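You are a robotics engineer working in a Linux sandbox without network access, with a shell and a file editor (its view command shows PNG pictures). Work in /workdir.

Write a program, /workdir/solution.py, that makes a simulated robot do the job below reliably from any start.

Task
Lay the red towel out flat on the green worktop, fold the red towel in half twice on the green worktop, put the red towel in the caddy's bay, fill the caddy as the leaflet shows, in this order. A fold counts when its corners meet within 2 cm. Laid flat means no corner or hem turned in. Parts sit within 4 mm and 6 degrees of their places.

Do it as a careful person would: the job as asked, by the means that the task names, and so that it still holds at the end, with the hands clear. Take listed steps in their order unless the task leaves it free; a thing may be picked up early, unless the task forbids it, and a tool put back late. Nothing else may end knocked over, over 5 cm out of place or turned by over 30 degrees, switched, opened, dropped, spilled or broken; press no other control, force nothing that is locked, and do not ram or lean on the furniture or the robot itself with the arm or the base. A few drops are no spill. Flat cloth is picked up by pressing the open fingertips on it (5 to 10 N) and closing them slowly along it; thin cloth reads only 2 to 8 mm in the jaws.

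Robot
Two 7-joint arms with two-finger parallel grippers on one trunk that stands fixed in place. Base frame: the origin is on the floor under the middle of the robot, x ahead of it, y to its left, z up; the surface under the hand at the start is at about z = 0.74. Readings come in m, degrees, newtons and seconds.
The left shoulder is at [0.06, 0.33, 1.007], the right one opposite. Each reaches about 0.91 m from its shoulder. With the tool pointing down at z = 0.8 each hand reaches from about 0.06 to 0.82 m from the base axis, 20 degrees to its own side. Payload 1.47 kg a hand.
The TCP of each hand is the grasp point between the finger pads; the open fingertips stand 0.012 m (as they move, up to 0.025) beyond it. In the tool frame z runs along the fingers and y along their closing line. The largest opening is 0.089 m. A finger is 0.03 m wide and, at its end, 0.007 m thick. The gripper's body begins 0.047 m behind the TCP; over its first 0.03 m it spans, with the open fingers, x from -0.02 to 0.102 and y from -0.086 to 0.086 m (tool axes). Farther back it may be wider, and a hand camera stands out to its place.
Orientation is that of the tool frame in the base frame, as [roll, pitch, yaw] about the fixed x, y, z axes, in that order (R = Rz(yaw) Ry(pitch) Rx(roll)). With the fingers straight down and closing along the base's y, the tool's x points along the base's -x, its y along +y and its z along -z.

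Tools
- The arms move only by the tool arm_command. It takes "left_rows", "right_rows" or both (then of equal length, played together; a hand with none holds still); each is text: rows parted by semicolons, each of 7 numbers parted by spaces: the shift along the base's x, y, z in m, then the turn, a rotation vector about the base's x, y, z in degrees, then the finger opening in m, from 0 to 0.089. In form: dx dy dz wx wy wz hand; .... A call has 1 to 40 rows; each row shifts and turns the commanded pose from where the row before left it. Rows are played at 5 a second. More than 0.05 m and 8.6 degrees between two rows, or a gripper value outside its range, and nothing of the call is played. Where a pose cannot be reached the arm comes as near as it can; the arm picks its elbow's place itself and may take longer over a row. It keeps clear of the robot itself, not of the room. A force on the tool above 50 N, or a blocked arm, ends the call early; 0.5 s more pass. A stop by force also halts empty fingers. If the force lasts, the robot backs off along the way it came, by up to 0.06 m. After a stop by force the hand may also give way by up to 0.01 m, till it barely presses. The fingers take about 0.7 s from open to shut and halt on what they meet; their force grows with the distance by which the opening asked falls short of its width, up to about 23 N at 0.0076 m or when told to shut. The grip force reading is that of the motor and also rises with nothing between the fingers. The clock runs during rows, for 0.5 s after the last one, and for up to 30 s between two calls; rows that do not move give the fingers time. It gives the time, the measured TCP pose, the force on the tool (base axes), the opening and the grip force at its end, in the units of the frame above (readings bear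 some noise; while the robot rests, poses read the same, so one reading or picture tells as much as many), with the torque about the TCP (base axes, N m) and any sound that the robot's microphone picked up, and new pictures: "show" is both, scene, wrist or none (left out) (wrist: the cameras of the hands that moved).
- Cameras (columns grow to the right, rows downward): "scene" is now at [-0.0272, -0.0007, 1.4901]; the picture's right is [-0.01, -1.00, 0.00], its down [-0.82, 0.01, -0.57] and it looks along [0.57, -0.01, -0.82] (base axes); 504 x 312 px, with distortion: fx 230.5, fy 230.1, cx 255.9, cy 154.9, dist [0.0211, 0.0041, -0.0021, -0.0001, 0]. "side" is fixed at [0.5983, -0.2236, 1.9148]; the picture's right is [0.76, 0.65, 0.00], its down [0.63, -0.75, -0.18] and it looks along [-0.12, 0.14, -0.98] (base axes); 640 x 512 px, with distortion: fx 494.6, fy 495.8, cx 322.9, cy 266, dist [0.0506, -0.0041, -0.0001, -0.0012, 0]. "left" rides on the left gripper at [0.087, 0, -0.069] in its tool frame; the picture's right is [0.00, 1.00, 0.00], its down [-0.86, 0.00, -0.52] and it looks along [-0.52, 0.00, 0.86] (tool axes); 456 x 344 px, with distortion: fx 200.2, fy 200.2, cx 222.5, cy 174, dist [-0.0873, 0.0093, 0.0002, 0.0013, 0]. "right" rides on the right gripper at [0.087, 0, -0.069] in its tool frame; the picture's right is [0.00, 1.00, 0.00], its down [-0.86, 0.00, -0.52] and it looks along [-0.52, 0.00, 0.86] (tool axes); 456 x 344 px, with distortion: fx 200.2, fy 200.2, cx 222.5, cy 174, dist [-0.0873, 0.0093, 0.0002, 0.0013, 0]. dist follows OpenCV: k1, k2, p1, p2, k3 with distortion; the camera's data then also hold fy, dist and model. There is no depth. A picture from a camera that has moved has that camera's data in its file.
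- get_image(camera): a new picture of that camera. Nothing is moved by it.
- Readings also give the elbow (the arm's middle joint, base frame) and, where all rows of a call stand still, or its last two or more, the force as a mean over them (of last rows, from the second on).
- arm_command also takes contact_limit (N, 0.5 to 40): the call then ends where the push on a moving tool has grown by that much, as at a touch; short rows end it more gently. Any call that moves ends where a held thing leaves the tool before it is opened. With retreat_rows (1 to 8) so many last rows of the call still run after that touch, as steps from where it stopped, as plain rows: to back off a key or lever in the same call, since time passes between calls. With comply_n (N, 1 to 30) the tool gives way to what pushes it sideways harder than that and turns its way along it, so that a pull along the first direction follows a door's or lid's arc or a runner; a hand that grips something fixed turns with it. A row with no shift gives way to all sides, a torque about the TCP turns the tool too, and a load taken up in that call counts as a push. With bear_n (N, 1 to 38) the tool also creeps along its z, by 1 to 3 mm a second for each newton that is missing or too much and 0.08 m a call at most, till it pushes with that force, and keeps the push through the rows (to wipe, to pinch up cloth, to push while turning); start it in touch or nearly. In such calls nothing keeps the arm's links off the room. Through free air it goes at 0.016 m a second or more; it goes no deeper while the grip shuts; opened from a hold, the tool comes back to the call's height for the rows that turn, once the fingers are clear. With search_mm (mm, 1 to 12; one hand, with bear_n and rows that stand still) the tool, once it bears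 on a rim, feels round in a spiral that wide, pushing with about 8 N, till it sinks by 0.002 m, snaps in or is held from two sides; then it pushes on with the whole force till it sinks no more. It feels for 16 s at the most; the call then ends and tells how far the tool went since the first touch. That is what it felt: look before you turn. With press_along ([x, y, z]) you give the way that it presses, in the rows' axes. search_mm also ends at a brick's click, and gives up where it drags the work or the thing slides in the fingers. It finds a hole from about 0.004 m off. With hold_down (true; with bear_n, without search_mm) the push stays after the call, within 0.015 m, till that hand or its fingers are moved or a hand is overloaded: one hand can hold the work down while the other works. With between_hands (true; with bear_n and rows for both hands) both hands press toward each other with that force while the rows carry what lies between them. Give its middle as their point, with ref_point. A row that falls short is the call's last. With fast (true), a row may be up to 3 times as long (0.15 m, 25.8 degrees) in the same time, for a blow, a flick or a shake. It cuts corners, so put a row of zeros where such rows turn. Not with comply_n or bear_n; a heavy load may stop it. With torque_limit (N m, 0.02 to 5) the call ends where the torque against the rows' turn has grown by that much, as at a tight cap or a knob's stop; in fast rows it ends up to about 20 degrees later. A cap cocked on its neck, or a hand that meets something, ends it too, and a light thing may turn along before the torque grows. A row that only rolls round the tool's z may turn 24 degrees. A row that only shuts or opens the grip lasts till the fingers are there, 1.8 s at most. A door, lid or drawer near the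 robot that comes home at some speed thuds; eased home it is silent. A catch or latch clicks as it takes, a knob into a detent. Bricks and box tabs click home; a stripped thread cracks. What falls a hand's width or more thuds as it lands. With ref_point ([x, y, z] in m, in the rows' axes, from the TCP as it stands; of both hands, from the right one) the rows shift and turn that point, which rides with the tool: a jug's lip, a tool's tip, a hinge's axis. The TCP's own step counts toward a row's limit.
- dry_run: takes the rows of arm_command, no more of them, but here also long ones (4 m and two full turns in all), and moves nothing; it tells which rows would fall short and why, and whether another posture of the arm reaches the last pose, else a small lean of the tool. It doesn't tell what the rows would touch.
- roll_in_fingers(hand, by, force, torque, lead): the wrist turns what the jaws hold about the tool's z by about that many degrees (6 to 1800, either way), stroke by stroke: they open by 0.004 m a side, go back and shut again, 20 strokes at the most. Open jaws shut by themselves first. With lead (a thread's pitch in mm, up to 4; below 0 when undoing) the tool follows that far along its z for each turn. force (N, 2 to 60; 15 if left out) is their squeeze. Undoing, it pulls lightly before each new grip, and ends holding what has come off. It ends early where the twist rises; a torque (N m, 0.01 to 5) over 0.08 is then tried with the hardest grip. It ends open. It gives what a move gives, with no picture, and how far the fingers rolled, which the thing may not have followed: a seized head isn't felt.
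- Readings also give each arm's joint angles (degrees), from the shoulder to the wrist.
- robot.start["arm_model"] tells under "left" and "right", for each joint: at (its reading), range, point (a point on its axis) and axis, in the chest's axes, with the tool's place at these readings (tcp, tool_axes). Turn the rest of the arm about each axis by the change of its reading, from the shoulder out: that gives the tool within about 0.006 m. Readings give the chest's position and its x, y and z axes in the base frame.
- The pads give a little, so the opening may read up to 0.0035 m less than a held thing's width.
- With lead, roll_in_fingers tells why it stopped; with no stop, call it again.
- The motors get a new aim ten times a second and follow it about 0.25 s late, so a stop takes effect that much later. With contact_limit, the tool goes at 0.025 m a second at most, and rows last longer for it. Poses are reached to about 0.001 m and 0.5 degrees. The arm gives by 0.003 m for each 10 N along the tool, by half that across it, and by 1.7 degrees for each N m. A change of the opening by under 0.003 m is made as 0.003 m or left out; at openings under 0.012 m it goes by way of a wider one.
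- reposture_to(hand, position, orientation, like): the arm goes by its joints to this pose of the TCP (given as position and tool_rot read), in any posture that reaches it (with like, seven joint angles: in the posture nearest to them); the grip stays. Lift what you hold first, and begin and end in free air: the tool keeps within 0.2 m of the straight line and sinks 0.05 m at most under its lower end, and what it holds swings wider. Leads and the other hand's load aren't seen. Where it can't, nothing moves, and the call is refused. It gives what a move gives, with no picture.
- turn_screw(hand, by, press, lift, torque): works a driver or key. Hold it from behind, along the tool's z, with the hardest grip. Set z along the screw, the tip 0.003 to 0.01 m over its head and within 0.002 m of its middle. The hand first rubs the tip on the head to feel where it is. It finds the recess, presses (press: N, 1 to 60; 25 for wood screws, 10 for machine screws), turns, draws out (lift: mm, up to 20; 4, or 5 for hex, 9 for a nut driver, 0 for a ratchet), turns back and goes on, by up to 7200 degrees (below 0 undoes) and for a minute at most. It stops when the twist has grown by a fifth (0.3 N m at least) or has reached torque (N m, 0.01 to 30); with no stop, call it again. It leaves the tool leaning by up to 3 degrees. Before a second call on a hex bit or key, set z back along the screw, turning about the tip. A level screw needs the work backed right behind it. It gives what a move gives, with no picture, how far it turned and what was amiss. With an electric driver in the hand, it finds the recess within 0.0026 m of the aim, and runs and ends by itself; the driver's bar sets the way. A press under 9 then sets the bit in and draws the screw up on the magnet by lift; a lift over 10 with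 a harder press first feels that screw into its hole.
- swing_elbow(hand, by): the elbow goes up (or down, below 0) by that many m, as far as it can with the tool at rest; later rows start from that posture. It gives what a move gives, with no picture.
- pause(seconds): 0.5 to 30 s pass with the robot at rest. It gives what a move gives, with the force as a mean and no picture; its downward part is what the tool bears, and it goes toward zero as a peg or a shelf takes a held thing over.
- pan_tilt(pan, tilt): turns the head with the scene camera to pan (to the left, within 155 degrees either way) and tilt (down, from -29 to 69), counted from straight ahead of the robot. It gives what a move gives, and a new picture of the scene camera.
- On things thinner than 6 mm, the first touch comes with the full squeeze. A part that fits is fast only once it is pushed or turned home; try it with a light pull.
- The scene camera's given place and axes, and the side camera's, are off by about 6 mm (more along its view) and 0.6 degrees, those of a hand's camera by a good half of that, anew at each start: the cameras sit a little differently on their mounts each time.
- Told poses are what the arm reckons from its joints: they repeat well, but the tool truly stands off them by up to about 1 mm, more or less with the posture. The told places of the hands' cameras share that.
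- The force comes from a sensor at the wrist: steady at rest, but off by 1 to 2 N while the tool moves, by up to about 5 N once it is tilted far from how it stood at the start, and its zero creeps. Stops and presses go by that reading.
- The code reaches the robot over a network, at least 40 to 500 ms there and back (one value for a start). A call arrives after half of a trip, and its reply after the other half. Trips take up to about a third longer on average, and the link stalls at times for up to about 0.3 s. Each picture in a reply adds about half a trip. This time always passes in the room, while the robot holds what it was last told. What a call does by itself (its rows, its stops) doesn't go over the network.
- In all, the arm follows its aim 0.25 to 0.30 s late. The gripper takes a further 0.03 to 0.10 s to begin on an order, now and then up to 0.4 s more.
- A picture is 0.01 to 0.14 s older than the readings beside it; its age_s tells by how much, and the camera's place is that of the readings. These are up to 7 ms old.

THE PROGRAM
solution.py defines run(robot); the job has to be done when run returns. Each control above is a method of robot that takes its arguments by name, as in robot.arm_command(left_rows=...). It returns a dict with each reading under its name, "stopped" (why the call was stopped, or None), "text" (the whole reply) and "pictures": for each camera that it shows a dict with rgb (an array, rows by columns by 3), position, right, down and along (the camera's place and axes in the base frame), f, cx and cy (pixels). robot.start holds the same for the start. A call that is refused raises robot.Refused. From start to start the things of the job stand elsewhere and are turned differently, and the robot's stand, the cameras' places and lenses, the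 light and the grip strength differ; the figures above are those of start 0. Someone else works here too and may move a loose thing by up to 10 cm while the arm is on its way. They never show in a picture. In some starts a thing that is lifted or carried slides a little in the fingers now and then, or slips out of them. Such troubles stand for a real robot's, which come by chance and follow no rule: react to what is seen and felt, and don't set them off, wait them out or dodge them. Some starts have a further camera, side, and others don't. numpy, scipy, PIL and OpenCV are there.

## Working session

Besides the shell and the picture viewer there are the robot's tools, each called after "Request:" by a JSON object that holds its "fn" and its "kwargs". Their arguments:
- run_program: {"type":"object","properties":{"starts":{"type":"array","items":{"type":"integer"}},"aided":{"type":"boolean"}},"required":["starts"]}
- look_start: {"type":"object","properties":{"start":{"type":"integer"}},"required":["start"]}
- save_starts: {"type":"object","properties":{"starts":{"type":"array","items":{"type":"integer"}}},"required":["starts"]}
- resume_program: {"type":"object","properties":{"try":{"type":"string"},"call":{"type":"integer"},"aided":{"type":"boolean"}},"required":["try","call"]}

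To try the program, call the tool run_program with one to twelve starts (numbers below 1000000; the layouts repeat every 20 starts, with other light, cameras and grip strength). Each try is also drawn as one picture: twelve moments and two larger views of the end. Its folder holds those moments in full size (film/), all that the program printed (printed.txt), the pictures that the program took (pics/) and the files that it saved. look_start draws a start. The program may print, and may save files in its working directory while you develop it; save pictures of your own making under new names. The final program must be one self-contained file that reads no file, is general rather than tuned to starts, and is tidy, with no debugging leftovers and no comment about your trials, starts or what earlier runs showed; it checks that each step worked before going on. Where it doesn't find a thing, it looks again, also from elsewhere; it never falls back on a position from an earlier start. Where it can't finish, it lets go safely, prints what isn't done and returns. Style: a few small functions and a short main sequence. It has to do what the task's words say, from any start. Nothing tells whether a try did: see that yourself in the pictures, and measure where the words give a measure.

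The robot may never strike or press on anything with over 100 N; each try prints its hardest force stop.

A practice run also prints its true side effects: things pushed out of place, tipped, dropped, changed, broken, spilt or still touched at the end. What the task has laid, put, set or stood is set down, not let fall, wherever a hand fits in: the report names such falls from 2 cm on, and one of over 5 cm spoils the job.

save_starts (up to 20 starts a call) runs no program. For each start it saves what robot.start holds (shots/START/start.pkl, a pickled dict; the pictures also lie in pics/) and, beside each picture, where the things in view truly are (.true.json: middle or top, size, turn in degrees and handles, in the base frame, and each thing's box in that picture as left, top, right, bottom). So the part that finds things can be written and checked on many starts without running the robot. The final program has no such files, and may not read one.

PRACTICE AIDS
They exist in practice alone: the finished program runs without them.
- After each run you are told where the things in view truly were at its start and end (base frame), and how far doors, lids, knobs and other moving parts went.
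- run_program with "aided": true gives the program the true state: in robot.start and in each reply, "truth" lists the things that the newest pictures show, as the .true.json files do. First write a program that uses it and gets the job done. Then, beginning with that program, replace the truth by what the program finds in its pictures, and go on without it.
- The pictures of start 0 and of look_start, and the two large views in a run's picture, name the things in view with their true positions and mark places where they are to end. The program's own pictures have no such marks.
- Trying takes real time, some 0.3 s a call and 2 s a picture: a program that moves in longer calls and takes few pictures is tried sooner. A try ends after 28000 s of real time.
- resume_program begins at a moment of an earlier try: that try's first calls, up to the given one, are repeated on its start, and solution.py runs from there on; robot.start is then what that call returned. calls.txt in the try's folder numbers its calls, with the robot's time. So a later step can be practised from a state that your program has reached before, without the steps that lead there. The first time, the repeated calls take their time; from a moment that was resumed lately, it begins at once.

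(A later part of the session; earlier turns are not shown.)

Request:
{"fn": "run_program", "kwargs": {"starts": [20,21,22,23,24,27,31,33,34,36,37,38], "aided": true}}

```text
start 20: the program ran to its end; ended at 266 s after 91 calls; force stops 0; side effects: none; picture: runs/029_start20/film.png
truly, at the start (base frame, m): red towel middle [0.486, 0.391, 0.755], its own corners [[0.424, 0.437, 0.741], [0.395, 0.29, 0.742], [0.565, 0.272, 0.741], [0.647, 0.469, 0.741]], 37% lying open; green worktop top [0.56, 0.0, 0.74], turned 90.0 degrees; caddy's bay top [0.453, -0.216, 0.746], turned -96.0 degrees; barbecue caddy middle [0.45, -0.25, 0.757], turned -96.0 degrees; ketchup bottle middle [0.454, -0.467, 0.818], turned -83.0 degrees; mustard bottle middle [0.458, -0.546, 0.818], turned -80.0 degrees; salt pot middle [0.379, -0.552, 0.781], turned 153.0 degrees; pepper pot middle [0.361, -0.473, 0.781], turned -17.0 degrees; leaflet middle [0.729, -0.312, 0.873], turned -90.0 degrees
truly, at the end (base frame, m): red towel middle [0.448, -0.203, 0.755], its own corners [[0.548, -0.188, 0.747], [0.568, -0.187, 0.75], [0.564, -0.19, 0.749], [0.556, -0.174, 0.747]], 23% lying open; green worktop top [0.56, 0.0, 0.74], turned 90.0 degrees; caddy's bay top [0.453, -0.216, 0.746], turned -96.0 degrees; barbecue caddy middle [0.45, -0.25, 0.757], turned -96.0 degrees; ketchup bottle middle [0.454, -0.467, 0.818], turned -83.0 degrees; mustard bottle middle [0.458, -0.546, 0.818], turned -80.0 degrees; salt pot middle [0.379, -0.552, 0.781], turned 153.0 degrees; pepper pot middle [0.361, -0.473, 0.781], turned -17.0 degrees; leaflet middle [0.729, -0.312, 0.873], turned -90.0 degrees

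start 21: the program ran to its end; ended at 265 s after 96 calls; force stops 0; side effects: none; picture: runs/029_start21/film.png
truly, at the start (base frame, m): red towel middle [0.628, 0.329, 0.759], its own corners [[0.579, 0.387, 0.741], [0.555, 0.257, 0.746], [0.681, 0.203, 0.741], [0.742, 0.36, 0.741]], 29% lying open; green worktop top [0.66, -0.05, 0.74], turned 90.0 degrees; caddy's bay top [0.537, -0.288, 0.746], turned -91.0 degrees; barbecue caddy middle [0.537, -0.322, 0.757], turned -91.0 degrees; ketchup bottle middle [0.461, -0.665, 0.818], turned 3.0 degrees; mustard bottle middle [0.409, -0.532, 0.818], turned -59.0 degrees; salt pot middle [0.645, -0.568, 0.781], turned 0.0 degrees; pepper pot middle [0.558, -0.551, 0.781], turned 126.0 degrees
truly, at the end (base frame, m): red towel middle [0.527, 0.063, 0.744], its own corners [[0.584, -0.046, 0.741], [0.591, -0.04, 0.76], [0.61, -0.034, 0.753], [0.592, -0.018, 0.741]], 27% lying open; green worktop top [0.66, -0.05, 0.74], turned 90.0 degrees; caddy's bay top [0.537, -0.288, 0.746], turned -91.0 degrees; barbecue caddy middle [0.537, -0.322, 0.757], turned -91.0 degrees; ketchup bottle middle [0.461, -0.665, 0.818], turned 3.0 degrees; mustard bottle middle [0.409, -0.532, 0.818], turned -59.0 degrees; salt pot middle [0.645, -0.568, 0.781], turned 0.0 degrees; pepper pot middle [0.558, -0.551, 0.781], turned 126.0 degrees
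the left hand did not get to its place

start 22: the program ran to its end; ended at 612 s after 236 calls; force stops 1, the hardest at 50 N; side effects: none; picture: runs/029_start22/film.png
truly, at the start (base frame, m): red towel middle [0.57, 0.378, 0.758], its own corners [[0.543, 0.437, 0.741], [0.489, 0.319, 0.745], [0.586, 0.237, 0.741], [0.718, 0.403, 0.741]], 32% lying open; green worktop top [0.61, 0.0, 0.74], turned 90.0 degrees; caddy's bay top [0.507, -0.226, 0.746], turned -87.0 degrees; barbecue caddy middle [0.509, -0.26, 0.757], turned -87.0 degrees; ketchup bottle middle [0.487, -0.582, 0.818], turned -137.0 degrees; mustard bottle middle [0.615, -0.574, 0.818], turned 15.0 degrees; salt pot middle [0.402, -0.536, 0.781], turned 69.0 degrees; pepper pot middle [0.527, -0.498, 0.781], turned -164.0 degrees; leaflet middle [0.773, -0.336, 0.873], turned -90.0 degrees
truly, at the end (base frame, m): red towel middle [0.465, 0.205, 0.745], its own corners [[0.364, -0.035, 0.751], [0.621, 0.103, 0.746], [0.361, 0.433, 0.745], [0.532, 0.23, 0.744]], 50% lying open; green worktop top [0.61, 0.0, 0.74], turned 90.0 degrees; caddy's bay top [0.507, -0.226, 0.746], turned -87.0 degrees; barbecue caddy middle [0.509, -0.26, 0.757], turned -87.0 degrees; ketchup bottle middle [0.487, -0.582, 0.818], turned -137.0 degrees; mustard bottle middle [0.615, -0.574, 0.818], turned 15.0 degrees; salt pot middle [0.402, -0.536, 0.781], turned 69.0 degrees; pepper pot middle [0.527, -0.498, 0.781], turned -164.0 degrees; leaflet middle [0.773, -0.336, 0.873], turned -90.0 degrees
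the towel did not come to lie flat

start 23: the program ran to its end; ended at 327 s after 123 calls; force stops 0; side effects: none; picture: runs/029_start23/film.png
truly, at the start (base frame, m): red towel middle [0.557, 0.456, 0.757], its own corners [[0.528, 0.534, 0.741], [0.451, 0.417, 0.741], [0.555, 0.312, 0.741], [0.725, 0.423, 0.741]], 34% lying open; green worktop top [0.56, 0.0, 0.74], turned 90.0 degrees; caddy's bay top [0.465, -0.241, 0.746], turned -87.0 degrees; barbecue caddy middle [0.466, -0.275, 0.757], turned -87.0 degrees; ketchup bottle middle [0.433, -0.594, 0.818], turned 78.0 degrees; mustard bottle middle [0.336, -0.513, 0.818], turned -176.0 degrees; salt pot middle [0.457, -0.49, 0.781], turned -4.0 degrees; pepper pot middle [0.558, -0.584, 0.781], turned 102.0 degrees; leaflet middle [0.729, -0.355, 0.873], turned -89.0 degrees
truly, at the end (base frame, m): red towel middle [0.477, -0.23, 0.754], its own corners [[0.579, -0.184, 0.747], [0.57, -0.173, 0.751], [0.572, -0.177, 0.752], [0.57, -0.165, 0.747]], 23% lying open; green worktop top [0.56, 0.0, 0.74], turned 90.0 degrees; caddy's bay top [0.465, -0.241, 0.746], turned -87.0 degrees; barbecue caddy middle [0.466, -0.275, 0.757], turned -87.0 degrees; ketchup bottle middle [0.433, -0.594, 0.818], turned 78.0 degrees; mustard bottle middle [0.336, -0.513, 0.818], turned -176.0 degrees; salt pot middle [0.457, -0.49, 0.781], turned -4.0 degrees; pepper pot middle [0.558, -0.584, 0.781], turned 102.0 degrees; leaflet middle [0.729, -0.355, 0.873], turned -89.0 degrees

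start 24: the program ran to its end; ended at 252 s after 99 calls; force stops 0; side effects: none; picture: runs/029_start24/film.png
truly, at the start (base frame, m): red towel middle [0.388, 0.388, 0.757], its own corners [[0.362, 0.458, 0.741], [0.262, 0.346, 0.741], [0.398, 0.252, 0.741], [0.566, 0.396, 0.741]], 37% lying open; green worktop top [0.46, 0.0, 0.74], turned 90.0 degrees; caddy's bay top [0.352, -0.199, 0.746], turned -82.0 degrees; barbecue caddy middle [0.357, -0.233, 0.757], turned -82.0 degrees; ketchup bottle middle [0.325, -0.621, 0.818], turned 20.0 degrees; mustard bottle middle [0.445, -0.474, 0.818], turned 52.0 degrees; salt pot middle [0.445, -0.58, 0.781], turned 120.0 degrees; pepper pot middle [0.325, -0.516, 0.781], turned -9.0 degrees; leaflet middle [0.634, -0.34, 0.873], turned -90.0 degrees
truly, at the end (base frame, m): red towel middle [0.352, -0.18, 0.755], its own corners [[0.455, -0.154, 0.747], [0.447, -0.119, 0.752], [0.444, -0.123, 0.748], [0.445, -0.127, 0.747]], 23% lying open; green worktop top [0.46, 0.0, 0.74], turned 90.0 degrees; caddy's bay top [0.352, -0.199, 0.746], turned -82.0 degrees; barbecue caddy middle [0.357, -0.233, 0.757], turned -82.0 degrees; ketchup bottle middle [0.325, -0.621, 0.818], turned 20.0 degrees; mustard bottle middle [0.445, -0.474, 0.818], turned 52.0 degrees; salt pot middle [0.445, -0.58, 0.781], turned 120.0 degrees; pepper pot middle [0.325, -0.516, 0.781], turned -9.0 degrees; leaflet middle [0.634, -0.34, 0.873], turned -90.0 degrees

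start 27: the program ran to its end; ended at 515 s after 203 calls; force stops 0; side effects: none; picture: runs/029_start27/film.png
truly, at the start (base frame, m): red towel middle [0.484, 0.405, 0.76], its own corners [[0.425, 0.471, 0.741], [0.392, 0.336, 0.752], [0.519, 0.285, 0.741], [0.594, 0.481, 0.741]], 29% lying open; green worktop top [0.46, 0.05, 0.74], turned 90.0 degrees; caddy's bay top [0.34, -0.209, 0.746], turned -91.0 degrees; barbecue caddy middle [0.339, -0.243, 0.757], turned -91.0 degrees; ketchup bottle middle [0.371, -0.457, 0.818], turned 166.0 degrees; mustard bottle middle [0.236, -0.434, 0.818], turned 91.0 degrees; salt pot middle [0.444, -0.472, 0.781], turned 55.0 degrees; pepper pot middle [0.329, -0.525, 0.781], turned 179.0 degrees; leaflet middle [0.608, -0.285, 0.873], turned -89.0 degrees
truly, at the end (base frame, m): red towel middle [0.589, 0.322, 0.75], its own corners [[0.416, 0.225, 0.741], [0.444, 0.416, 0.741], [0.547, 0.218, 0.743], [0.731, 0.227, 0.792]], 45% lying open; green worktop top [0.46, 0.05, 0.74], turned 90.0 degrees; caddy's bay top [0.34, -0.209, 0.746], turned -91.0 degrees; barbecue caddy middle [0.339, -0.243, 0.757], turned -91.0 degrees; ketchup bottle middle [0.371, -0.457, 0.818], turned 166.0 degrees; mustard bottle middle [0.236, -0.434, 0.818], turned 91.0 degrees; salt pot middle [0.444, -0.472, 0.781], turned 55.0 degrees; pepper pot middle [0.329, -0.525, 0.781], turned 179.0 degrees; leaflet middle [0.608, -0.285, 0.873], turned -89.0 degrees
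the towel did not come to lie flat

start 31: the program ran to its end; ended at 776 s after 274 calls; force stops 0; side effects: none; picture: runs/029_start31/film.png
truly, at the start (base frame, m): red towel middle [0.485, 0.474, 0.756], its own corners [[0.452, 0.539, 0.741], [0.383, 0.419, 0.745], [0.487, 0.331, 0.741], [0.667, 0.466, 0.741]], 36% lying open; green worktop top [0.51, 0.0, 0.74], turned 90.0 degrees; caddy's bay top [0.401, -0.184, 0.746], turned -95.0 degrees; barbecue caddy middle [0.398, -0.218, 0.757], turned -95.0 degrees; ketchup bottle middle [0.387, -0.423, 0.818], turned -17.0 degrees; mustard bottle middle [0.404, -0.585, 0.818], turned -141.0 degrees; salt pot middle [0.503, -0.452, 0.781], turned -97.0 degrees; pepper pot middle [0.494, -0.591, 0.781], turned -114.0 degrees
truly, at the end (base frame, m): red towel middle [0.342, 0.217, 0.751], its own corners [[0.287, -0.024, 0.743], [0.3, 0.119, 0.747], [0.285, 0.471, 0.741], [0.439, 0.281, 0.757]], 28% lying open; green worktop top [0.51, 0.0, 0.74], turned 90.0 degrees; caddy's bay top [0.401, -0.184, 0.746], turned -95.0 degrees; barbecue caddy middle [0.398, -0.218, 0.757], turned -95.0 degrees; ketchup bottle middle [0.387, -0.423, 0.818], turned -17.0 degrees; mustard bottle middle [0.404, -0.585, 0.818], turned -141.0 degrees; salt pot middle [0.503, -0.452, 0.781], turned -97.0 degrees; pepper pot middle [0.494, -0.591, 0.781], turned -114.0 degrees; leaflet middle [0.684, -0.34, 0.873], turned -90.0 degrees
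the towel did not come to lie flat

start 33: the program ran to its end; ended at 467 s after 187 calls; force stops 0; side effects: none; picture: runs/029_start33/film.png
truly, at the start (base frame, m): red towel middle [0.636, 0.329, 0.757], its own corners [[0.572, 0.376, 0.741], [0.568, 0.236, 0.741], [0.712, 0.213, 0.741], [0.807, 0.415, 0.741]], 35% lying open; green worktop top [0.66, -0.05, 0.74], turned 90.0 degrees; caddy's bay top [0.568, -0.23, 0.746], turned -97.0 degrees; barbecue caddy middle [0.564, -0.263, 0.757], turned -97.0 degrees; ketchup bottle middle [0.502, -0.673, 0.818], turned -18.0 degrees; mustard bottle middle [0.445, -0.602, 0.818], turned -175.0 degrees; salt pot middle [0.657, -0.513, 0.781], turned -95.0 degrees; pepper pot middle [0.431, -0.471, 0.781], turned -17.0 degrees
truly, at the end (base frame, m): red towel middle [0.49, 0.212, 0.745], its own corners [[0.404, -0.035, 0.749], [0.637, 0.116, 0.741], [0.441, 0.449, 0.741], [0.575, 0.299, 0.741]], 53% lying open; green worktop top [0.66, -0.05, 0.74], turned 90.0 degrees; caddy's bay top [0.568, -0.23, 0.746], turned -97.0 degrees; barbecue caddy middle [0.564, -0.263, 0.757], turned -97.0 degrees; ketchup bottle middle [0.502, -0.673, 0.818], turned -18.0 degrees; mustard bottle middle [0.445, -0.602, 0.818], turned -175.0 degrees; salt pot middle [0.657, -0.513, 0.781], turned -95.0 degrees; pepper pot middle [0.431, -0.471, 0.781], turned -17.0 degrees; leaflet middle [0.834, -0.39, 0.873], turned -90.0 degrees
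the towel did not come to lie flat

start 34: the program ran to its end; ended at 309 s after 120 calls; force stops 0; side effects: none; picture: runs/029_start34/film.png
truly, at the start (base frame, m): red towel middle [0.505, 0.402, 0.757], its own corners [[0.456, 0.449, 0.741], [0.416, 0.357, 0.75], [0.579, 0.285, 0.741], [0.656, 0.476, 0.741]], 33% lying open; green worktop top [0.51, -0.05, 0.74], turned 90.0 degrees; caddy's bay top [0.404, -0.221, 0.746], turned -102.0 degrees; barbecue caddy middle [0.397, -0.254, 0.757], turned -102.0 degrees; ketchup bottle middle [0.288, -0.48, 0.818], turned -152.0 degrees; mustard bottle middle [0.402, -0.519, 0.818], turned -57.0 degrees; salt pot middle [0.321, -0.585, 0.781], turned -44.0 degrees; pepper pot middle [0.436, -0.624, 0.781], turned 158.0 degrees
truly, at the end (base frame, m): red towel middle [0.413, -0.201, 0.753], its own corners [[0.517, -0.207, 0.749], [0.526, -0.183, 0.754], [0.524, -0.192, 0.749], [0.523, -0.175, 0.747]], 23% lying open; green worktop top [0.51, -0.05, 0.74], turned 90.0 degrees; caddy's bay top [0.404, -0.221, 0.746], turned -102.0 degrees; barbecue caddy middle [0.397, -0.254, 0.757], turned -102.0 degrees; ketchup bottle middle [0.288, -0.48, 0.818], turned -152.0 degrees; mustard bottle middle [0.402, -0.519, 0.818], turned -57.0 degrees; salt pot middle [0.321, -0.585, 0.781], turned -44.0 degrees; pepper pot middle [0.436, -0.624, 0.781], turned 158.0 degrees; leaflet middle [0.682, -0.356, 0.873], turned -90.0 degrees

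start 36: the program ran to its end; ended at 293 s after 111 calls; force stops 0; side effects: none; picture: runs/029_start36/film.png
truly, at the start (base frame, m): red towel middle [0.639, 0.382, 0.758], its own corners [[0.587, 0.443, 0.741], [0.544, 0.331, 0.763], [0.663, 0.239, 0.741], [0.792, 0.43, 0.741]], 32% lying open; green worktop top [0.61, -0.05, 0.74], turned 90.0 degrees; caddy's bay top [0.514, -0.273, 0.746], turned -84.0 degrees; barbecue caddy middle [0.517, -0.306, 0.757], turned -84.0 degrees; ketchup bottle middle [0.494, -0.508, 0.818], turned -4.0 degrees; mustard bottle middle [0.413, -0.576, 0.818], turned 18.0 degrees; salt pot middle [0.559, -0.548, 0.781], turned 13.0 degrees; pepper pot middle [0.57, -0.628, 0.781], turned -60.0 degrees; leaflet middle [0.784, -0.39, 0.873], turned -90.0 degrees
truly, at the end (base frame, m): red towel middle [0.518, -0.267, 0.754], its own corners [[0.627, -0.244, 0.747], [0.614, -0.218, 0.755], [0.62, -0.222, 0.748], [0.577, -0.254, 0.751]], 24% lying open; green worktop top [0.61, -0.05, 0.74], turned 90.0 degrees; caddy's bay top [0.514, -0.273, 0.746], turned -84.0 degrees; barbecue caddy middle [0.517, -0.306, 0.757], turned -84.0 degrees; ketchup bottle middle [0.494, -0.508, 0.818], turned -4.0 degrees; mustard bottle middle [0.413, -0.576, 0.818], turned 18.0 degrees; salt pot middle [0.559, -0.548, 0.781], turned 13.0 degrees; pepper pot middle [0.57, -0.628, 0.781], turned -60.0 degrees; leaflet middle [0.784, -0.39, 0.873], turned -90.0 degrees

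start 37: the program ran to its end; ended at 563 s after 230 calls; force stops 0; side effects: none; picture: runs/029_start37/film.png
truly, at the start (base frame, m): red towel middle [0.529, 0.376, 0.759], its own corners [[0.499, 0.439, 0.741], [0.441, 0.332, 0.773], [0.554, 0.245, 0.741], [0.669, 0.412, 0.741]], 29% lying open; green worktop top [0.61, -0.05, 0.74], turned 90.0 degrees; caddy's bay top [0.503, -0.246, 0.746], turned -94.0 degrees; barbecue caddy middle [0.5, -0.28, 0.757], turned -94.0 degrees; ketchup bottle middle [0.553, -0.493, 0.818], turned -137.0 degrees; mustard bottle middle [0.378, -0.523, 0.818], turned -136.0 degrees; salt pot middle [0.608, -0.574, 0.781], turned -27.0 degrees; pepper pot middle [0.529, -0.592, 0.781], turned 21.0 degrees; leaflet middle [0.779, -0.423, 0.873], turned -90.0 degrees
truly, at the end (base frame, m): red towel middle [0.635, 0.166, 0.75], its own corners [[0.648, 0.42, 0.751], [0.594, 0.306, 0.747], [0.624, -0.098, 0.742], [0.55, 0.123, 0.749]], 29% lying open; green worktop top [0.61, -0.05, 0.74], turned 90.0 degrees; caddy's bay top [0.503, -0.246, 0.746], turned -94.0 degrees; barbecue caddy middle [0.5, -0.28, 0.757], turned -94.0 degrees; ketchup bottle middle [0.553, -0.493, 0.818], turned -137.0 degrees; mustard bottle middle [0.378, -0.523, 0.818], turned -136.0 degrees; salt pot middle [0.608, -0.574, 0.781], turned -27.0 degrees; pepper pot middle [0.529, -0.592, 0.781], turned 21.0 degrees; leaflet middle [0.779, -0.423, 0.873], turned -90.0 degrees
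the towel did not come to lie flat

start 38: the program ran to its end; ended at 365 s after 140 calls; force stops 0; side effects: pressed on lobby with the arm or base; picture: runs/029_start38/film.png
truly, at the start (base frame, m): red towel middle [0.547, 0.271, 0.758], its own corners [[0.525, 0.339, 0.741], [0.444, 0.228, 0.743], [0.547, 0.119, 0.741], [0.706, 0.265, 0.741]], 32% lying open; green worktop top [0.56, -0.1, 0.74], turned 90.0 degrees; caddy's bay top [0.508, -0.367, 0.746], turned 177.0 degrees; barbecue caddy middle [0.474, -0.365, 0.757], turned 177.0 degrees; ketchup bottle middle [0.533, -0.56, 0.818], turned -79.0 degrees; mustard bottle middle [0.473, -0.696, 0.818], turned 105.0 degrees; salt pot middle [0.468, -0.564, 0.781], turned 99.0 degrees; pepper pot middle [0.36, -0.676, 0.781], turned 166.0 degrees
truly, at the end (base frame, m): red towel middle [0.377, 0.113, 0.746], its own corners [[0.302, -0.098, 0.759], [0.567, -0.038, 0.763], [0.272, 0.171, 0.747], [0.314, 0.23, 0.753]], 49% lying open; green worktop top [0.56, -0.1, 0.74], turned 90.0 degrees; caddy's bay top [0.508, -0.367, 0.746], turned 177.0 degrees; barbecue caddy middle [0.474, -0.365, 0.757], turned 177.0 degrees; ketchup bottle middle [0.533, -0.56, 0.818], turned -79.0 degrees; mustard bottle middle [0.473, -0.696, 0.818], turned 105.0 degrees; salt pot middle [0.468, -0.564, 0.781], turned 99.0 degrees; pepper pot middle [0.36, -0.676, 0.781], turned 166.0 degrees; leaflet middle [0.734, -0.44, 0.873], turned -90.0 degrees
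the towel did not come to lie flat
```

```bash
cd /workdir && ls && ls src dev && wc -l src/*
```

```text
__pycache__
dev
pics
runs
shots
solution.py
src
start0
view
dev:
crop.py
e1.py
e10.py
e11.py
e12.py
e13.py
e14.py
e15.py
e16.py
e2.py
e3.py
e4.py
e5.py
e6.py
e7.py
e8.py
e9.py
g_towel_022.py
g_towel_025.py
hv.py
lay.py
lg.sh
lib0.py
lib1.py
load.py
mk.sh
mkr.sh
mont.py
pm.py
pv.py
r1.py
sh19.pkl
t1.py
t10.py
t11.py
t12.py
t13.py
t14.py
t15.py
t16.py
t17.py
t18.py
t19.py
t2.py
t20.py
t3.py
t4.py
t5.py
t6.py
t7.py
t8.py
t9.py
v1.py
v2.py
v3.py
v4.py
v5.py
x1.py
x2.py
x3.py
x4.py
x5.py
x6.py
x7.py
x8.py
zc.py
zoom.py

src:
a_base.py
b_view.py
c_room.py
d_items.py
e_scene.py
f_cloth.py
g_towel.py
h_fill.py
  182 src/a_base.py
  118 src/b_view.py
   75 src/c_room.py
  120 src/d_items.py
  109 src/e_scene.py
  102 src/f_cloth.py
  346 src/g_towel.py
  165 src/h_fill.py
 1217 total
```

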